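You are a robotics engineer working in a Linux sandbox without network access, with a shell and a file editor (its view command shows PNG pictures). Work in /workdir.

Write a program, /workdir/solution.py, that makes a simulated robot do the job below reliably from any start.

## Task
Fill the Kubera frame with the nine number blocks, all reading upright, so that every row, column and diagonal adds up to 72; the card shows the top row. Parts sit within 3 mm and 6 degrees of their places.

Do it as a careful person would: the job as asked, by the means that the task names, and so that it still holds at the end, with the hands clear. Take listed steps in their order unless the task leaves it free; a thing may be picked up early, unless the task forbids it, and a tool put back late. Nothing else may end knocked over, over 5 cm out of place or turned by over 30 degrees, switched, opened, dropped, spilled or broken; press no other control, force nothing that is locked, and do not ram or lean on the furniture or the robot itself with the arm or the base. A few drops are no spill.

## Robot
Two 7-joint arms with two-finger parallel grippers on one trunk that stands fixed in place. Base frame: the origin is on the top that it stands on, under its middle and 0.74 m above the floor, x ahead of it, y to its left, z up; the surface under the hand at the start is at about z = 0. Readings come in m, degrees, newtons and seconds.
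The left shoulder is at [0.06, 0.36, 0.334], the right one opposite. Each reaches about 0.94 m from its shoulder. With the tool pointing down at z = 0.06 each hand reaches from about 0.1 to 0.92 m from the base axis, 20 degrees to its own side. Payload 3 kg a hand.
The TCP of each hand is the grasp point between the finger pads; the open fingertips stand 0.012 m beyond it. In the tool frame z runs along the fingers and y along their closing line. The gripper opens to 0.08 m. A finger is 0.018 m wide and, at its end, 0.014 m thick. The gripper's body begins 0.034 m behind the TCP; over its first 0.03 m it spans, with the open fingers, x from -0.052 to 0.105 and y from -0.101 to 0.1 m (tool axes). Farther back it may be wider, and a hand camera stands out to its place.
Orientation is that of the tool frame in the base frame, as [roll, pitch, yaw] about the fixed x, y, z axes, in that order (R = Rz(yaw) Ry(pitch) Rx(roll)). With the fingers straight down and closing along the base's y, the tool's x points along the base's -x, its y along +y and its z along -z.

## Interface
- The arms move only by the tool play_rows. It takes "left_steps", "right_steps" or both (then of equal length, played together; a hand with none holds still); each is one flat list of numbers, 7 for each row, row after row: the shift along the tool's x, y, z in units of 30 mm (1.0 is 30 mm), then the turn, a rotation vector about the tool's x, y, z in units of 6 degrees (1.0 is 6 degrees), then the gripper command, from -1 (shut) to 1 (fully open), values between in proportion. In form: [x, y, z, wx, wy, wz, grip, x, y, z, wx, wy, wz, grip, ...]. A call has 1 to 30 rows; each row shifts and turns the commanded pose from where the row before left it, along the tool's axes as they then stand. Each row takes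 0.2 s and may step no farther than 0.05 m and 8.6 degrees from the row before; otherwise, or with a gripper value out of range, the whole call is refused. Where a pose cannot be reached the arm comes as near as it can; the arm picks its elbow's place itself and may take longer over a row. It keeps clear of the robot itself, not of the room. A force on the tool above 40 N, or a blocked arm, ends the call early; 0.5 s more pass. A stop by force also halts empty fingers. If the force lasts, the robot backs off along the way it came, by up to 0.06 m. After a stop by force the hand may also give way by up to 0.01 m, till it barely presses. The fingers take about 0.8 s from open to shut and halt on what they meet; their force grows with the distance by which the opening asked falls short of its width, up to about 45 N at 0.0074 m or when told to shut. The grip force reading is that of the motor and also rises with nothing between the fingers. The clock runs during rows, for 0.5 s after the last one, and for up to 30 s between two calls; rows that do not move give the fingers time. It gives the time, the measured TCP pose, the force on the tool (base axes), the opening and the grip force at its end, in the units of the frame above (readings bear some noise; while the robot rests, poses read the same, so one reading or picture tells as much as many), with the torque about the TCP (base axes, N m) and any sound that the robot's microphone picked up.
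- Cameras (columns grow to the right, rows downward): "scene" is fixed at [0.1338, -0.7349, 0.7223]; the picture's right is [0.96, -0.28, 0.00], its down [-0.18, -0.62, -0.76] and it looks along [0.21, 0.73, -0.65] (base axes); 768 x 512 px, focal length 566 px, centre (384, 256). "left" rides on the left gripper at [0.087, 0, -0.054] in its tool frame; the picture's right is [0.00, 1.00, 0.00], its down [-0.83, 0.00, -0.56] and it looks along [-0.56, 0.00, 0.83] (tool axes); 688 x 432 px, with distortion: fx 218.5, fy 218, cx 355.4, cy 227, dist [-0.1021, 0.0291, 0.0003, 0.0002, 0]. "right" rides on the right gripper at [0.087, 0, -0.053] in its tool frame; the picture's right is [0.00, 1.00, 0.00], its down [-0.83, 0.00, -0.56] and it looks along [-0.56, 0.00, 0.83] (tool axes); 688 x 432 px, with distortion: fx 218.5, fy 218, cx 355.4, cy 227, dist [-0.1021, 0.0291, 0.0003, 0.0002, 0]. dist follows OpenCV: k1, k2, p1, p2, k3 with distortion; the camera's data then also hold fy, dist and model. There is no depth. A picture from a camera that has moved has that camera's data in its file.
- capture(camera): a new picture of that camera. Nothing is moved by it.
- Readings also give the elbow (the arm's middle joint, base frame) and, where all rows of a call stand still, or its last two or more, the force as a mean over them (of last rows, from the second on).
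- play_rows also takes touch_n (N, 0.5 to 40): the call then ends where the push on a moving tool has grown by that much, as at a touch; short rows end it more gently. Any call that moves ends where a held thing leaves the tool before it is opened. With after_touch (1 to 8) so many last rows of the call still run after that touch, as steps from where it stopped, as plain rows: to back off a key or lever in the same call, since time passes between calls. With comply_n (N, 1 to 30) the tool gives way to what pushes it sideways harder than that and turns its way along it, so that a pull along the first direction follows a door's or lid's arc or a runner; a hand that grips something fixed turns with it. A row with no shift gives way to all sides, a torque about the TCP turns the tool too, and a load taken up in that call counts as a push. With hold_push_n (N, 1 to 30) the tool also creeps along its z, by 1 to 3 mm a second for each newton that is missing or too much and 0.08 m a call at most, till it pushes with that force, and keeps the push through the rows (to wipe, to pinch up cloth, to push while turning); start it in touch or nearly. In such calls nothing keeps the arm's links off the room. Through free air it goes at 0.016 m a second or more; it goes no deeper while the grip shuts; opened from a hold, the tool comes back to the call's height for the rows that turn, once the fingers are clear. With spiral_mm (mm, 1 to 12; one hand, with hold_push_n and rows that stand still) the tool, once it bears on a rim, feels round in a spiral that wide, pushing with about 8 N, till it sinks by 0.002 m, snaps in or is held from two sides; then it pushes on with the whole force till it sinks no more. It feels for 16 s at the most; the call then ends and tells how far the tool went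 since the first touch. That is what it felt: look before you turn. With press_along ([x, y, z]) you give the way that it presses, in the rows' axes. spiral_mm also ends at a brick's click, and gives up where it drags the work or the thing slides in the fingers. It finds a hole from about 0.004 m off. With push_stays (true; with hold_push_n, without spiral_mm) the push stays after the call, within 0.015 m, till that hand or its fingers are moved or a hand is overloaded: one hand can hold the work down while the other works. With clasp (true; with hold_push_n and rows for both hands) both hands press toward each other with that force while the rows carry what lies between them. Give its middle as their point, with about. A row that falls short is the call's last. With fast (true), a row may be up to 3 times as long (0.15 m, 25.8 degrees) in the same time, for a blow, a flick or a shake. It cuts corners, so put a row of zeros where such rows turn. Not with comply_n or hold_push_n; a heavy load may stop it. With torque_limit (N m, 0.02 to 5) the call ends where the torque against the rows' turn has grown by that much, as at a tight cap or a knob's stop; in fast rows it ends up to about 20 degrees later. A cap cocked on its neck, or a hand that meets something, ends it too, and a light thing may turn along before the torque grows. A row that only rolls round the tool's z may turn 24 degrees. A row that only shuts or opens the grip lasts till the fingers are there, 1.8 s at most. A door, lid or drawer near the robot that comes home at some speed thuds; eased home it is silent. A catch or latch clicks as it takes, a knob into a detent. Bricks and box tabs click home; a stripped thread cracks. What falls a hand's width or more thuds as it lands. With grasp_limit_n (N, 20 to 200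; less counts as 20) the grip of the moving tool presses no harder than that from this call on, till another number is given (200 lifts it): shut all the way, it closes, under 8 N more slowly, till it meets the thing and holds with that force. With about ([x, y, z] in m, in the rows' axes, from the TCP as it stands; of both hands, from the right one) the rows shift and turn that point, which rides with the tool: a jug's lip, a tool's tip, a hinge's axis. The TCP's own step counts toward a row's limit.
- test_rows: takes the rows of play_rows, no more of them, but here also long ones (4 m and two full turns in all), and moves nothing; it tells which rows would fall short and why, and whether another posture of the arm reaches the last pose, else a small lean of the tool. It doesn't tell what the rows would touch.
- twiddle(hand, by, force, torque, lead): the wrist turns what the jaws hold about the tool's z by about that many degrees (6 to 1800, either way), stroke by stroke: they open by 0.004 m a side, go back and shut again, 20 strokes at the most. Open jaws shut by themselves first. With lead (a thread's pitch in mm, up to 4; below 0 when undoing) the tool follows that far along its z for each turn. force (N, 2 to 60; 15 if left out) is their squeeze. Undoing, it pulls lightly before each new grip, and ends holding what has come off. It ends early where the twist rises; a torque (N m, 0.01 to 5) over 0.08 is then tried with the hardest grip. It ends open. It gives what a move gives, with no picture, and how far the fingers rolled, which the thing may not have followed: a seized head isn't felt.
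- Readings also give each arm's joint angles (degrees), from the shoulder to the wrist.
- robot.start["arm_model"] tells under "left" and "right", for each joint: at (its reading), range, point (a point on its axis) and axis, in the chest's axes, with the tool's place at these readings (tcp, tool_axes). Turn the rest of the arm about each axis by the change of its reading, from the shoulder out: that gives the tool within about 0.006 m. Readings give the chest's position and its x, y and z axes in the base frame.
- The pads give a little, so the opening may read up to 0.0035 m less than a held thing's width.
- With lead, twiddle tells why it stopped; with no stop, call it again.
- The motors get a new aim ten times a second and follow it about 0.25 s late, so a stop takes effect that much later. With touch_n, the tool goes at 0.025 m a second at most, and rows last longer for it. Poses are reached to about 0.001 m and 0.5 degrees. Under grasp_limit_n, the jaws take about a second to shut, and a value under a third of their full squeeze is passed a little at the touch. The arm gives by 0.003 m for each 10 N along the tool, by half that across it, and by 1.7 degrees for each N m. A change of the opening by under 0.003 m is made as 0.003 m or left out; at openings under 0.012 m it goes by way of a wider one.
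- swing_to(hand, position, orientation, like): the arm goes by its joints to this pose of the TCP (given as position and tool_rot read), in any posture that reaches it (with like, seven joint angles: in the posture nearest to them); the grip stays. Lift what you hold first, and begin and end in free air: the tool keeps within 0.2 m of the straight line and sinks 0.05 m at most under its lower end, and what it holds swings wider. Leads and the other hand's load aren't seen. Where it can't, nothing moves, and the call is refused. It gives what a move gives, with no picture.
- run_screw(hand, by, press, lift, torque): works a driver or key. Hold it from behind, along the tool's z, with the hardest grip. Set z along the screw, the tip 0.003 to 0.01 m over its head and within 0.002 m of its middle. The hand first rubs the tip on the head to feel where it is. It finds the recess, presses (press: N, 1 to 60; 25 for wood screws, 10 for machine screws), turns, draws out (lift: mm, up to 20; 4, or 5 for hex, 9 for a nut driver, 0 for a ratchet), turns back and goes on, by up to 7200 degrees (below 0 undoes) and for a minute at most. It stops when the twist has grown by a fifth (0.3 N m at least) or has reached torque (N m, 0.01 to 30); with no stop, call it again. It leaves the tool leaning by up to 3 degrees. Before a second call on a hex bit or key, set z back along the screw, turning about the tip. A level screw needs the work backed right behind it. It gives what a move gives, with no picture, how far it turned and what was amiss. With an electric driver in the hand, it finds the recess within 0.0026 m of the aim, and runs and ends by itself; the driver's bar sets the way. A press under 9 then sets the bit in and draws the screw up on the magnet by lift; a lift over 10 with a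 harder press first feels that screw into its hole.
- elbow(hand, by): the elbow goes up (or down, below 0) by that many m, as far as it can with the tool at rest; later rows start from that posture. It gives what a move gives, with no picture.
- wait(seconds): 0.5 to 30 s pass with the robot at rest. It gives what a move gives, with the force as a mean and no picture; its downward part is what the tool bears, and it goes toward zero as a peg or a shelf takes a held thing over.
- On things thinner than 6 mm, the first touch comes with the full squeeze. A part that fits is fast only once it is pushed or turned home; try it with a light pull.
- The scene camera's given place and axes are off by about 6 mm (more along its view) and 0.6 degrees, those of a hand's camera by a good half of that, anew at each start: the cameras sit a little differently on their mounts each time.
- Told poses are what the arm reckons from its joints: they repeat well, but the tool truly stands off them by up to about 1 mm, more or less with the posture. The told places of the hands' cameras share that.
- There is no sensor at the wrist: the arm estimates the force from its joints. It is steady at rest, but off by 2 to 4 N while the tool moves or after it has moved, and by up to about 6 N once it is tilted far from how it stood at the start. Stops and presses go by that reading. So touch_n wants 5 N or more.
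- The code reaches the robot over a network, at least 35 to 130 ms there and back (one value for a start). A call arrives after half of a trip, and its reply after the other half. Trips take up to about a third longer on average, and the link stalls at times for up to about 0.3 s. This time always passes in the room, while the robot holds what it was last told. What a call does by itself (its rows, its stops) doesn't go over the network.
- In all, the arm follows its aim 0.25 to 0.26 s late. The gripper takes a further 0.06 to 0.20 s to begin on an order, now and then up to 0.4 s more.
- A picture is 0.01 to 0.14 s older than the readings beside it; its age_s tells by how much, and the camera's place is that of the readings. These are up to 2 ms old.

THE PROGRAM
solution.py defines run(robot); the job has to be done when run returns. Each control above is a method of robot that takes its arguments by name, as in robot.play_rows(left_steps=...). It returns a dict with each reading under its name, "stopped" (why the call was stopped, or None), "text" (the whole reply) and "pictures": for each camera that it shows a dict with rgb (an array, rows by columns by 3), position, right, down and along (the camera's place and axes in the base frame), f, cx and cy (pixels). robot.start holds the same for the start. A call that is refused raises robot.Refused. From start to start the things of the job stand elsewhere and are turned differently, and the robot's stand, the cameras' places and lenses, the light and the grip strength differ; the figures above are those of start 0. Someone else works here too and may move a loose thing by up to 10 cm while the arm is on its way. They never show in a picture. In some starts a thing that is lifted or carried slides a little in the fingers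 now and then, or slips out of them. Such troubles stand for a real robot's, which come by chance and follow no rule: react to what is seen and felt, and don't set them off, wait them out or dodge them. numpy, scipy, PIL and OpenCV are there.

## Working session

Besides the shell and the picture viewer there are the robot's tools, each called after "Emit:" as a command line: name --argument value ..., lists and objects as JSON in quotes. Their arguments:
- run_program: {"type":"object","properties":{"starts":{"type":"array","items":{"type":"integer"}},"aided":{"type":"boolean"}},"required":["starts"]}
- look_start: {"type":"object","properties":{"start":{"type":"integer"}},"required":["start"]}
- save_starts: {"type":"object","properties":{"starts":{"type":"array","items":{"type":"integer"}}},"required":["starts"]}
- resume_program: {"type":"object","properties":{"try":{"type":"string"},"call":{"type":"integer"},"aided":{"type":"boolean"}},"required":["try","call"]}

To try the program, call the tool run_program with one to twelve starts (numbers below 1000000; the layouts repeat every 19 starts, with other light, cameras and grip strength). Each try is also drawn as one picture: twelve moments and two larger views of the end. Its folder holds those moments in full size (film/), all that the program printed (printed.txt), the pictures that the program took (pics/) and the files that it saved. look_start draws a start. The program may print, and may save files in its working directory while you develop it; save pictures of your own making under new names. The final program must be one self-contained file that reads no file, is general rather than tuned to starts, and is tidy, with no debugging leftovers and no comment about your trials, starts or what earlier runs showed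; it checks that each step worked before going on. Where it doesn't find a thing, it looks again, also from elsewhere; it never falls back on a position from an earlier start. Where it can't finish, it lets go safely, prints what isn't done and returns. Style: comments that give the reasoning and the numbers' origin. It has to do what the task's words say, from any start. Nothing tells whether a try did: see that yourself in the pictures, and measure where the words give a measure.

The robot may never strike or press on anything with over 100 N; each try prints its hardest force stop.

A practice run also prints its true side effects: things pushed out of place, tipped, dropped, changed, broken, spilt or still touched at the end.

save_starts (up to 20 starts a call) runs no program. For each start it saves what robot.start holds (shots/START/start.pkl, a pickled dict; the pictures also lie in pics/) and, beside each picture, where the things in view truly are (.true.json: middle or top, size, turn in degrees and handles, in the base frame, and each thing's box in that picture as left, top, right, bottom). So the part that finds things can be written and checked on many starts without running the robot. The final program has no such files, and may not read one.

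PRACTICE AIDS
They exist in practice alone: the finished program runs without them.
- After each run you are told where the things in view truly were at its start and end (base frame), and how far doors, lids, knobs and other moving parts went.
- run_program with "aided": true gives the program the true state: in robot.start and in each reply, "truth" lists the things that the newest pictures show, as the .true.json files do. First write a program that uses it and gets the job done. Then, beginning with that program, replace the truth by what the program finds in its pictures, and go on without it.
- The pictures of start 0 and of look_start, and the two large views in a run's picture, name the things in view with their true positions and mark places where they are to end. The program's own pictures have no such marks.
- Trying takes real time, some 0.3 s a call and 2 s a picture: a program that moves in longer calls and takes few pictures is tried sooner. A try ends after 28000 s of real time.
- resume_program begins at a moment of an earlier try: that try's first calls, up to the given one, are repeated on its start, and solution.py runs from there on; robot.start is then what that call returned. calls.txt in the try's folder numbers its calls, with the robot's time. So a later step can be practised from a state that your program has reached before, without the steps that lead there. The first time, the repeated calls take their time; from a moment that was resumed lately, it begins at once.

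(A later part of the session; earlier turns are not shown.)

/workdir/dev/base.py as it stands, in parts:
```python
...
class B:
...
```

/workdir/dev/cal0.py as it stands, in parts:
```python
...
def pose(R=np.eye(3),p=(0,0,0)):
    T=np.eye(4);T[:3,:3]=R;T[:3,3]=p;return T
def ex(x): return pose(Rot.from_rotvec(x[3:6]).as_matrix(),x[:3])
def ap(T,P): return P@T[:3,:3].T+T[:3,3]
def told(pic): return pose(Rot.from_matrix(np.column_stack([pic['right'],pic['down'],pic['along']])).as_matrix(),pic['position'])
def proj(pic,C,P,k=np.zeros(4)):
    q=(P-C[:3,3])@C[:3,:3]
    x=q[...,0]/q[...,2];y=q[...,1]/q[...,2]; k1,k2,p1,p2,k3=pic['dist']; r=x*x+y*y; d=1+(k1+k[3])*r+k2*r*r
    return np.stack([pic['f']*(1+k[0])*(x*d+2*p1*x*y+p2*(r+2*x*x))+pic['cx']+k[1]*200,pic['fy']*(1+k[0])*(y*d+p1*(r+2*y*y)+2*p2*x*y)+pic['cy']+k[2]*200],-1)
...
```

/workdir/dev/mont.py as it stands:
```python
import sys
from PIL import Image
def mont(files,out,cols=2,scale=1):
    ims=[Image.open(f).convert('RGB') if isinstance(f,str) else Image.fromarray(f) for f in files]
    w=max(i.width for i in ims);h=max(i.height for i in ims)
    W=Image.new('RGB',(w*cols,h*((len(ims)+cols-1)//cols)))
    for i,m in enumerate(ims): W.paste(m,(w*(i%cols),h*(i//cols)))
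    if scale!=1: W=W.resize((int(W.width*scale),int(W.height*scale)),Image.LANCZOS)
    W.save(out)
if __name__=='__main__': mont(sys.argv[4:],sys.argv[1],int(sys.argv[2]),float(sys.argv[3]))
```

```bash
cd /workdir; cat > dev/glyph0.py <<'E'
import sys; sys.path.insert(0,'dev')
from cal0 import *
from scipy.ndimage import gaussian_filter1d as g1
from mont import mont
X=pickle.load(open('dev/cal0.pkl','rb'))
names=dict(white=20,pink=21,blue=22,orange=23,yellow=24,green=25,purple=26,red=27,black=28)
order=['red','yellow','orange','green','pink','purple','blue','white','black']
def boxedges():
    out=[]
    for a in range(3):
        b,c=(a+1)%3,(a+2)%3
        for sb in(-1,1):
            for sc in(-1,1):
                for s in np.linspace(-.75,.75,9):
                    p=np.zeros(3);p[a]=s;p[b]=sb;p[c]=sc; out.append([p,np.eye(3)[a],np.eye(3)[b]*sb,np.eye(3)[c]*sc])
    return np.array(out)
BE=boxedges()
def bedges(pic,C,T,half,reach,k):
    P=ap(T,BE[:,0]*half);R=T[:3,:3];v=C[:3,3]-P;v/=np.linalg.norm(v,axis=1)[:,None]
    f1=(BE[:,2]@R.T*v).sum(1);f2=(BE[:,3]@R.T*v).sum(1)
    uv=proj(pic,C,P,k);t=proj(pic,C,P+1e-4*BE[:,1]@R.T,k)-uv;t/=np.linalg.norm(t,axis=1)[:,None];n=t[:,::-1]*[1,-1]
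    o=np.arange(-reach-1,reach+1.01,.25); im=pic['rgb'].astype('f4')
    S=sum(cv2.remap(im,(uv[:,None]+o[None,:,None]*n[:,None]+a*t[:,None]).astype('f4'),None,cv2.INTER_CUBIC) for a in(-2,-1,0,1,2))/5
    g=np.linalg.norm(g1(S,2.5,axis=1,order=1,mode='nearest')*4,axis=2)
    pk=(g[:,1:-1]>g[:,:-2])&(g[:,1:-1]>=g[:,2:])
    sc=pk*np.sqrt(g[:,1:-1])*np.exp(-.5*(o[1:-1]/reach)**2); i=sc.argmax(1)+1; r=np.arange(len(i))
    a,b,c=g[r,i-1],g[r,i],g[r,i+1]; off=o[i]+.125*(a-c)/(a-2*b+c-1e-9)
    ok=(b>3)&(sc.max(1)>0)&(np.maximum(f1,f2)>0)&~((f1>-.02)&(f1<.06))&~((f2>-.02)&(f2<.06))&((uv[:,1]<278)|((abs(uv[:,0]-352)<72)&(uv[:,1]<385)))
    return np.where(ok)[0],(uv+off[:,None]*n)[ok],n[ok],(np.minimum(f1,f2)<0)[ok]
out={};ims=[]
np.set_printoptions(precision=2,suppress=True,linewidth=200)
for s in (0,19,38):
    L=pickle.load(open(f'runs/006_start{s}/log.pkl','rb'));x0=X[s];k=x0[9:13]
    for bi,nm in enumerate(order):
        V=L[24+3*bi:27+3*bi]; t=[t for t in V[0]['truth'] if t['name'].startswith(nm)][0]
        R=Rot.from_euler('z',t['yaw'],degrees=True)
        if t['tilt']: R=Rot.from_euler('x',-t['tilt']*np.sign(t['centre'][1]),degrees=True)*R
        T0=pose(R.as_matrix(),t['centre']); Cs=[told(v['pic'])@ex(x0[:6]) for v in V]; x=np.zeros(9+18)
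        H=np.array([.0205,.0205,.015])
        for reach in(5,3,2,1.5):
            E=[bedges(v['pic'],C,T0@ex(x[:6])@ex(x[9+6*j:15+6*j]),H+x[[6,6,7]],reach,k) for j,(v,C) in enumerate(zip(V,Cs))]
            def res(x): return np.concatenate([((proj(v['pic'],C,ap(T0@ex(x[:6])@ex(x[9+6*j:15+6*j]),BE[e[0],0]*(H+x[[6,6,7]])),k)-e[1])*e[2]).sum(1) for j,(v,C,e) in enumerate(zip(V,Cs,E))]+[x[9:]/np.tile([.0003]*3+[.001]*3,3)*.3,x[8:9]])
            r=least_squares(res,x,loss='soft_l1',f_scale=.4,x_scale=1e-3,max_nfev=12);x=r.x
        T=T0@ex(x[:6]); print(s,nm,T[:3,3]*1e3,Rot.from_matrix(T[:3,:3]).as_euler('xyz',degrees=True),(H+x[[6,6,7]])[1:]*2e3,'%.2f'%np.median(abs(r.fun)))
        u,v=np.meshgrid((np.arange(440)-219.5)*1e-4,-(np.arange(440)-219.5)*1e-4)
        for j,(vv,C) in enumerate(zip(V,Cs)):
            m=proj(vv['pic'],C,ap(T@ex(x[9+6*j:15+6*j]),np.stack([u,v,0*u+.015],-1)),k).astype('f4')
            out.setdefault(names[nm],[]).append(cv2.remap(vv['pic']['rgb'],m,None,cv2.INTER_CUBIC))
pickle.dump(out,open('dev/glyph0.pkl','wb'))
mont([np.mean(out[n],0).astype('u1') for n in range(20,29)],'pics/a.png',5,.6)
E
python3 dev/glyph0.py
```

```text
0 red [ 362.42 -314.07 -225.9 ] [ -3.66  -2.57 -23.38] [ 39.42 535.89] 0.18
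0 yellow [ 338.35 -370.76   21.28] [11.33 -6.61 30.09] [40.99 27.87] 0.06
0 orange [ 382.74 -233.15 -903.93] [-0.99 -0.04 48.33] [  41.88 1878.07] 0.11
0 green [ 456.01 -229.11   24.51] [  -0.06   -0.47 -143.02] [41.13 27.79] 0.08
0 pink [  429.23    55.29 -1284.44] [   0.51   -0.09 -101.91] [  42.31 2637.72] 0.07
0 purple [ 363.8    91.9  -356.22] [   0.24    1.48 -159.88] [ 39.44 789.67] 0.07
0 blue [422.18 148.65 294.72] [ 0.85  2.65 81.83] [  43.59 -530.58] 0.28
0 white [ 424.76    7.18 -948.14] [-7.7   8.69 47.14] [  40.88 2006.61] 0.06
0 black [ 212.04   71.38 -291.74] [-2.26 -0.63 13.09] [ 39.2  668.08] 0.09
19 red [ 346.13 -263.67 -664.27] [  1.87   1.9  -24.04] [  38.8  1419.41] 0.13
19 yellow [ 338.33 -370.66   17.67] [ 9.86 -6.   30.15] [40.88 36.3 ] 0.12
19 orange [ 376.69 -212.31  665.36] [-0.21  1.13 48.14] [   40.91 -1254.13] 0.12
19 green [ 456.4  -229.62   23.97] [   0.79    0.28 -143.47] [41.48 27.23] 0.16
19 pink [ 408.05   48.93 -944.87] [  -0.47   -0.71 -101.98] [  39.86 1974.77] 0.12
19 purple [ 423.36   55.05 -652.18] [   4.65    4.49 -160.15] [  39.57 1392.81] 0.17
19 blue [415.33 144.44 194.14] [-0.86  2.84 81.34] [  40.73 -311.57] 0.39
19 white [ 442.59   22.62 -954.69] [-7.78  7.27 47.08] [  41.31 2013.49] 0.07
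19 black [206.31  81.86  -3.11] [-1.97 -0.37 12.86] [40.29 84.95] 0.17
38 red [ 350.06 -280.39 -300.69] [  1.45   2.3  -23.94] [ 39.96 683.6 ] 0.12
38 yellow [ 339.26 -370.77   21.16] [11.3  -6.28 30.07] [40.9 28.2] 0.07
38 orange [  368.36  -231.46 -1049.35] [-0.2   0.45 48.33] [  40.76 2175.96] 0.08
38 green [ 457.52 -228.45   23.59] [   0.52    0.26 -143.19] [41.48 27.37] 0.12
38 pink [428.93  62.81 759.81] [  -0.7    -0.37 -101.95] [   42.5  -1451.75] 0.09
38 purple [ 377.44   81.4  -154.44] [   4.99    5.83 -159.73] [ 40.57 386.48] 0.19
38 blue [ 395.7    95.16 -841.5 ] [ 1.    2.9  82.29] [  39.67 1767.91] 0.18
38 white [ 429.32   54.6  -766.66] [-7.4   8.05 47.24] [  41.46 1629.37] 0.05
38 black [ 199.53   83.12 -504.92] [ 0.13  0.63 13.18] [  39.1  1097.74] 0.07
```

View /workdir/pics/a.png

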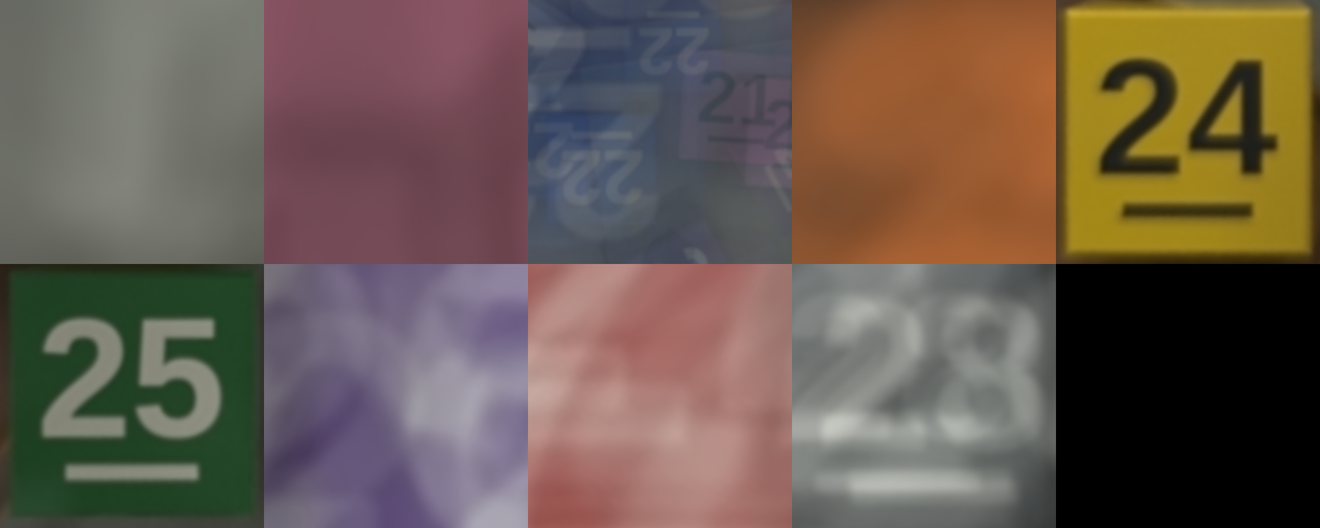

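```bash
cd /workdir; sed -i 's/,x\[8:9\]\])/,x[6:9]*[1e5,1e5,1]])/' dev/glyph0.py; python3 dev/glyph0.py | cut -c1-75
```

```text
0 red [ 357.95 -293.6    21.94] [  0.6    1.73 -23.74] [41. 30.] 0.15
0 yellow [ 338.33 -370.59   20.12] [11.07 -6.37 30.14] [41. 30.] 0.08
0 orange [ 370.44 -223.     22.5 ] [-0.95  0.   48.32] [41. 30.] 0.11
0 green [ 455.96 -229.07   23.65] [  -0.62   -0.54 -143.  ] [41. 30.] 0.10
0 pink [418.19  59.67  23.15] [   0.54   -0.14 -101.91] [41. 30.] 0.07
0 purple [354.06  89.95  18.86] [   0.29    1.27 -159.87] [41. 30.] 0.07
0 blue [415.9  136.34  22.34] [ 0.82  2.67 81.84] [41. 30.] 0.20
0 white [428.49 205.74  19.52] [-7.85  8.52 47.1 ] [41. 30.] 0.06
0 black [205.82  82.7   21.94] [-3.16 -0.58 13.04] [41. 30.] 0.10
19 red [ 357.85 -293.82   23.43] [  1.98   1.85 -24.03] [41. 30.] 0.13
19 yellow [ 338.34 -371.08   20.69] [10.85 -6.59 29.94] [41. 30.] 0.08
19 orange [ 370.11 -223.19   23.15] [ 0.02  0.63 48.15] [41. 30.] 0.12
19 green [ 456.46 -229.81   23.68] [   0.2     0.26 -143.48] [41. 30.] 0.18
19 pink [418.47  59.06  24.11] [  -0.5    -0.65 -101.98] [41. 30.] 0.12
19 purple [354.43  89.38  20.27] [   2.34    3.78 -160.04] [41. 30.] 0.19
19 blue [416.58 135.59  22.78] [-0.76  2.92 81.41] [41. 30.] 0.31
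19 white [428.74 205.14  20.74] [-7.38  7.77 47.15] [41. 30.] 0.08
19 black [205.89  82.92  22.13] [-1.09 -0.25 12.92] [41. 30.] 0.13
38 red [ 358.71 -293.21   22.81] [  1.47   2.3  -23.94] [41. 30.] 0.11
38 yellow [ 339.24 -370.62   19.94] [11.16 -6.13 30.12] [41. 30.] 0.10
38 orange [ 371.15 -222.59   22.91] [-0.21  0.43 48.33] [41. 30.] 0.09
38 green [ 457.62 -228.65   23.38] [  -0.04    0.28 -143.2 ] [41. 30.] 0.15
38 pink [419.12  60.1   23.29] [  -0.36    0.08 -101.97] [41. 30.] 0.13
38 purple [355.2   89.59  20.73] [   5.8     6.11 -159.76] [41. 30.] 0.22
38 blue [416.6  136.68  22.29] [ 1.03  2.83 82.28] [41. 30.] 0.18
38 white [429.04 206.03  19.88] [-7.4   8.05 47.24] [41. 30.] 0.06
38 black [205.57  83.4   23.51] [ 0.15  0.63 13.18] [41. 30.] 0.07
```

View /workdir/pics/a.png

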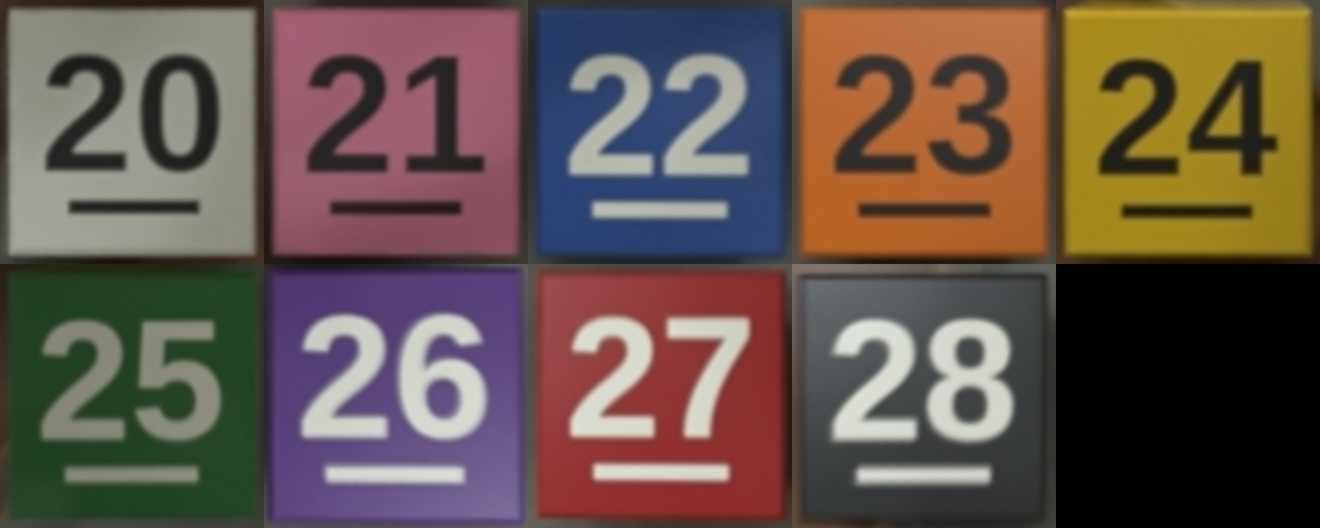

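```bash
cd /workdir; sed -i 's/x\[6:9\]\*\[1e5,1e5,1\]\])/x[6:9]*[1,1e5,1],x[2:5]*(1e5 if not t["tilt"] else 0),x[6:7]*(1e5 if t["tilt"] else 0)])/' dev/glyph0.py; python3 dev/glyph0.py | awk '{print $1,$2,$(NF-2),$(NF-3)}' | tr '\n' ';'; cat > dev/glyph1.py <<'E'
import pickle,numpy as np,cv2,sys
sys.path.insert(0,'dev');from mont import mont
D=pickle.load(open('dev/glyph0.pkl','rb')); dark={20,21,23,24}
inner=np.zeros((440,440),'u1');inner[50:392,45:395]=1
yy,xx=np.mgrid[:440,:440]/220.-1; B=np.stack([1+0*xx,xx,yy,xx*yy,xx*xx,yy*yy],-1)
def norm(im,n):
    g=((im/255.)**2.2).mean(2).astype('f4'); g=-g if n in dark else g
    lo,hi=np.percentile(g[inner>0],[30,90]); m=(g>(lo+hi)/2)
    for it in range(3):
        k=np.ones((15,15),'u1'); fg=(cv2.erode(m.astype('u1'),k)*inner)>0; bg=(cv2.erode((~m).astype('u1'),k)*inner)>0
        f=B@np.linalg.lstsq(B[fg],g[fg],rcond=None)[0]; b=B@np.linalg.lstsq(B[bg],g[bg],rcond=None)[0]
        a=((g-b)/(f-b)); m=a>.5
    return (np.clip(a,-.2,1.2)*inner).astype('f4')
def align(ref,a,mask,mode=cv2.MOTION_AFFINE):
    W=np.eye(3,dtype='f4') if mode==cv2.MOTION_HOMOGRAPHY else np.eye(2,3,dtype='f4')
    _,W=cv2.findTransformECC(ref,a,W,mode,(3,60,1e-6),mask,5)
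    f=cv2.warpPerspective if len(W)==3 else cv2.warpAffine
    return f(a,W,(440,440),flags=cv2.INTER_CUBIC|cv2.WARP_INVERSE_MAP),W
G={}
for n in D:
    A=[norm(i,n) for i in D[n]]; m=np.median(A,0)
    for it in range(2): m=np.median([align(m,a,inner,cv2.MOTION_HOMOGRAPHY)[0] for a in A],0)
    G[n]=m
com=inner.copy();com[:315,214:]=0
ref=np.mean([G[n] for n in G if n not in(20,24)],0)
np.set_printoptions(precision=3,suppress=True,linewidth=200)
for n in sorted(G):
    a,W=align(ref,G[n],com,cv2.MOTION_EUCLIDEAN); _,W2=align(ref,G[n],com)
    print(n,W@[220,220,1]-220,W[0,1],W2[:,:2].ravel()); G[n]=a
ref=np.mean(list(G.values()),0)
pickle.dump((G,ref),open('dev/glyph1.pkl','wb'))
def outl(a):
    big=cv2.resize(cv2.GaussianBlur(a,(0,0),1),None,fx=4,fy=4,interpolation=cv2.INTER_CUBIC)
    cs,_=cv2.findContours((big>.5).astype('u1'),cv2.RETR_LIST,cv2.CHAIN_APPROX_NONE)
    return [((c[:,0]+.5)/4-220)*[1,-1] for c in cs if len(c)>200]
for c in outl(ref*com): print('common',c.min(0),c.max(0))
for n in sorted(G): print(n,[(c.min(0),c.max(0)) for c in outl(G[n]*(1-com))])
# block outline about the glyph
for n in sorted(D):
    m=np.mean(D[n],0); px=np.linalg.norm(np.diff(m[60:380].mean(0),axis=0),axis=1); py=np.linalg.norm(np.diff(m[:,60:380].mean(1),axis=0),axis=1)
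    print(n,px[:40].argmax()+1-220,px[400:].argmax()+401-220,220-py[:40].argmax()-1,220-py[400:].argmax()-401)
mont([np.clip(G[n]*255,0,255).astype('u1') for n in range(20,29)],'pics/a.png',5,.5)
E
python3 dev/glyph1.py
```

```text
0 red 30. [40.23;0 yellow [41. 30.14];0 orange 30. [40.49;0 green 30. [40.93;0 pink 30. [40.71;0 purple 30. [39.28;0 blue 30. [40.42;0 white [41. ];0 black 30. [40.17;19 red 30. [40.73;19 yellow [41. 29.94];19 orange 30. [40.71;19 green 30. [40.97;19 pink 30. [41.03;19 purple 30. [39.71;19 blue 30. [40.58;19 white [41. 47.15];19 black 30. [40.38;38 red 30. [40.52;38 yellow [41. 30.12];38 orange 30. [40.62;38 green 30. [40.9;38 pink 30. [40.76;38 purple 30. [39.87;38 blue 30. [40.4;38 white [41. 47.24];38 black 30. [40.78;20 [ 2.518 -3.376] 0.0011526796 [0.998 0.002 0.001 0.999]
21 [-0.753 -1.713] 0.0006997596 [1.003 0.001 0.003 0.995]
22 [0.166 0.383] 0.005052652 [ 1.     0.002 -0.002  0.994]
23 [0.304 0.081] -0.0049624247 [ 1.    -0.001  0.003  1.006]
24 [-2.145  3.829] 0.0015647198 [0.998 0.002 0.002 0.996]
25 [-1.973  2.152] -0.0006955465 [ 0.999  0.002 -0.     1.003]
26 [-0.538 -1.381] 0.00017696744 [1.002 0.001 0.    1.   ]
27 [ 2.595 -1.615] 0.0017393107 [ 1.    -0.003 -0.     0.995]
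28 [0.079 2.264] -0.0035775455 [ 0.996 -0.003 -0.002  1.007]
common [-109.125 -140.375] [ 110.375 -116.625]
common [-147.375  -68.875] [-12.125 127.125]
20 [(array([ 49.125, -41.375]), array([105.625,  95.875])), (array([ 10.875, -71.125]), array([144.125, 126.375]))]
21 [(array([ 17.625, -70.375]), array([149.875, 124.875]))]
22 [(array([  8.875, -69.875]), array([143.625, 125.375]))]
23 [(array([  7.625, -71.125]), array([145.625, 128.625]))]
24 [(array([38.125, -1.625]), array([90.375, 76.875])), (array([  2.375, -69.125]), array([152.625, 123.125]))]
25 [(array([ 10.625, -70.375]), array([147.875, 126.125]))]
26 [(array([ 50.625, -40.625]), array([107.125,  26.375])), (array([  9.625, -71.125]), array([145.875, 127.375]))]
27 [(array([ 11.625, -69.625]), array([143.375, 124.125]))]
28 [(array([ 47.625, -43.125]), array([106.375,  20.875])), (array([51.625, 48.125]), array([101.125, 101.625])), (array([  8.375, -70.125]), array([146.125, 128.625]))]
20 -206 205 205 -207
21 -204 204 205 -204
22 -199 200 203 -203
23 -204 204 203 -205
24 -206 206 204 -205
25 -202 203 205 -204
26 -197 197 197 -197
27 -202 200 199 -203
28 -192 192 201 -212
```

View /workdir/pics/a.png

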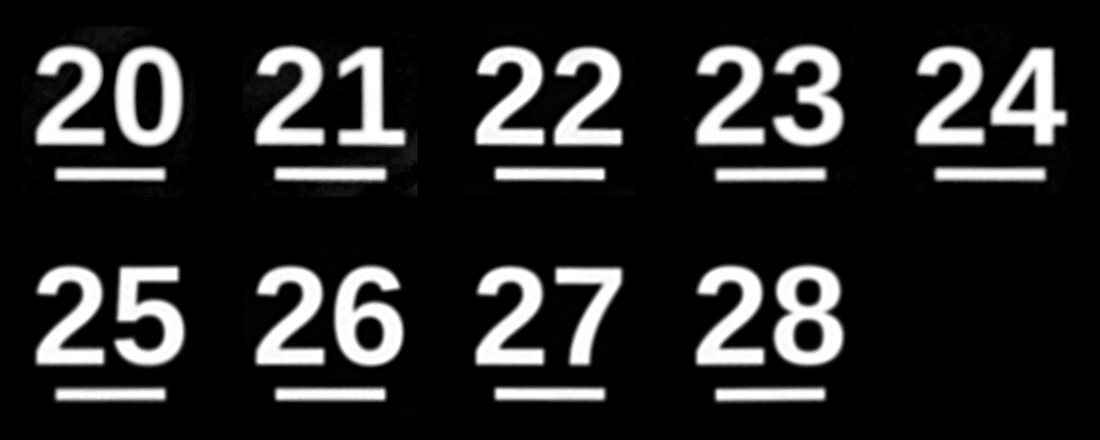

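```bash
cd /workdir; cat > dev/glyph2.py <<'E'
import pickle,numpy as np,cv2,textwrap
G,ref=pickle.load(open('dev/glyph1.pkl','rb'))
right=np.zeros((440,440),'f4');right[60:315,214:395]=1
def outl(a):
    big=cv2.resize(cv2.GaussianBlur(a,(0,0),1),None,fx=4,fy=4,interpolation=cv2.INTER_CUBIC)
    cs,_=cv2.findContours((big>.5).astype('u1'),cv2.RETR_LIST,cv2.CHAIN_APPROX_NONE)
    out=[]
    for c in sorted(cs,key=len,reverse=True):
        if len(c)<200: continue
        p=cv2.approxPolyDP(c,9,True)[:,0].astype(float); c=c[:,0].astype(float)
        # move vertices so that the polygon is unbiased
        from scipy.optimize import least_squares
        def res(x):
            P=x.reshape(-1,2);Q=np.roll(P,-1,0);d=Q-P
            t=np.clip((((c[::6,None]-P)*d).sum(2))/(d*d).sum(1),0,1); e=c[::6,None]-P-t[...,None]*d
            n=np.linalg.norm(e,axis=2);i=n.argmin(1);r=np.arange(len(i))
            return np.r_[n[r,i]*np.sign(e[r,i,0]*d[i,1]-e[r,i,1]*d[i,0]),(x-p.ravel())*.3]
        p=least_squares(res,p.ravel(),max_nfev=15).x.reshape(-1,2)
        out.append(np.round(((p+.5)/4-220)*[1,-1]-[.6,0]).astype(int))
    return out
s='DIGITS = {\n'
for n in range(9):
    txt=' / '.join(' '.join(f'{x},{y}' for x,y in c) for c in outl(G[20+n]*right))
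    L=textwrap.wrap(txt,88,break_on_hyphens=False)
    s+=f'    {n}: '+'\n       '.join('"'+l+(' "' if i<len(L)-1 else '",') for i,l in enumerate(L))+'\n'
s+='}\n'; open('dev/digits.txt','w').write(s); print(len(s), s.count('\n'))
E
python3 dev/glyph2.py
cat > dev/card0.py <<'E'
import sys; sys.path.insert(0,'dev')
from cal0 import *
from mont import mont
X=pickle.load(open('dev/cal0.pkl','rb'))
V=[]
for s in (0,19,38):
    L=pickle.load(open(f'runs/006_start{s}/log.pkl','rb'))
    for p in [L[0]['pic'],L[1]['pic'],L[2]['pic'],pickle.load(open(f'shots/{s}/start.pkl','rb'))['pictures']['right']]: V.append((p,told(p)@ex(X[s][:6]),X[s][9:13]))
def card(x): return pose(Rot.from_euler('z',x[2],degrees=True).as_matrix(),[.605,-.083,0])@pose(Rot.from_euler('x',x[1],degrees=True).as_matrix(),[0,x[0]*1e-3,0])
def rects(x,st,ur=.2,v0=.02,v1=.27):
    u,v=np.meshgrid(np.arange(-ur,ur,st),np.arange(v1,v0,-st)); P=ap(card(x),np.stack([u,v,0*u],-1)); o=[]
    for p,C,k in V:
        m=proj(p,C,P,k).astype('f4'); o.append((cv2.remap(p['rgb'],m,None,cv2.INTER_CUBIC),(m[...,1]<280)&(m[...,0]<685)))
    return o
def cost(x):
    o=rects(x,.002); g=[cv2.GaussianBlur(a.astype('f4').mean(2),(0,0),1) for a,m in o]
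    return -np.mean([np.corrcoef(g[i][o[i][1]&o[i-1][1]],g[i-1][o[i][1]&o[i-1][1]])[0,1] for i in range(len(o))])
from scipy.optimize import minimize
r=minimize(cost,[-96,62,-88],method='Powell',options=dict(xtol=1e-2,ftol=1e-4));print(r.x,r.fun)
o=rects(r.x,.0005,.225,-.01,.32)
im=sum(a*m[...,None].astype(float) for a,m in o)/np.maximum(sum(m*1. for a,m in o),1)[...,None]
mont([im.astype('u1')],'pics/a.png',1,1)
E
python3 dev/card0.py
```

```text
2295 29
[-101.14260756   59.40437607  -88.3967487 ] -0.8977436860662683
```

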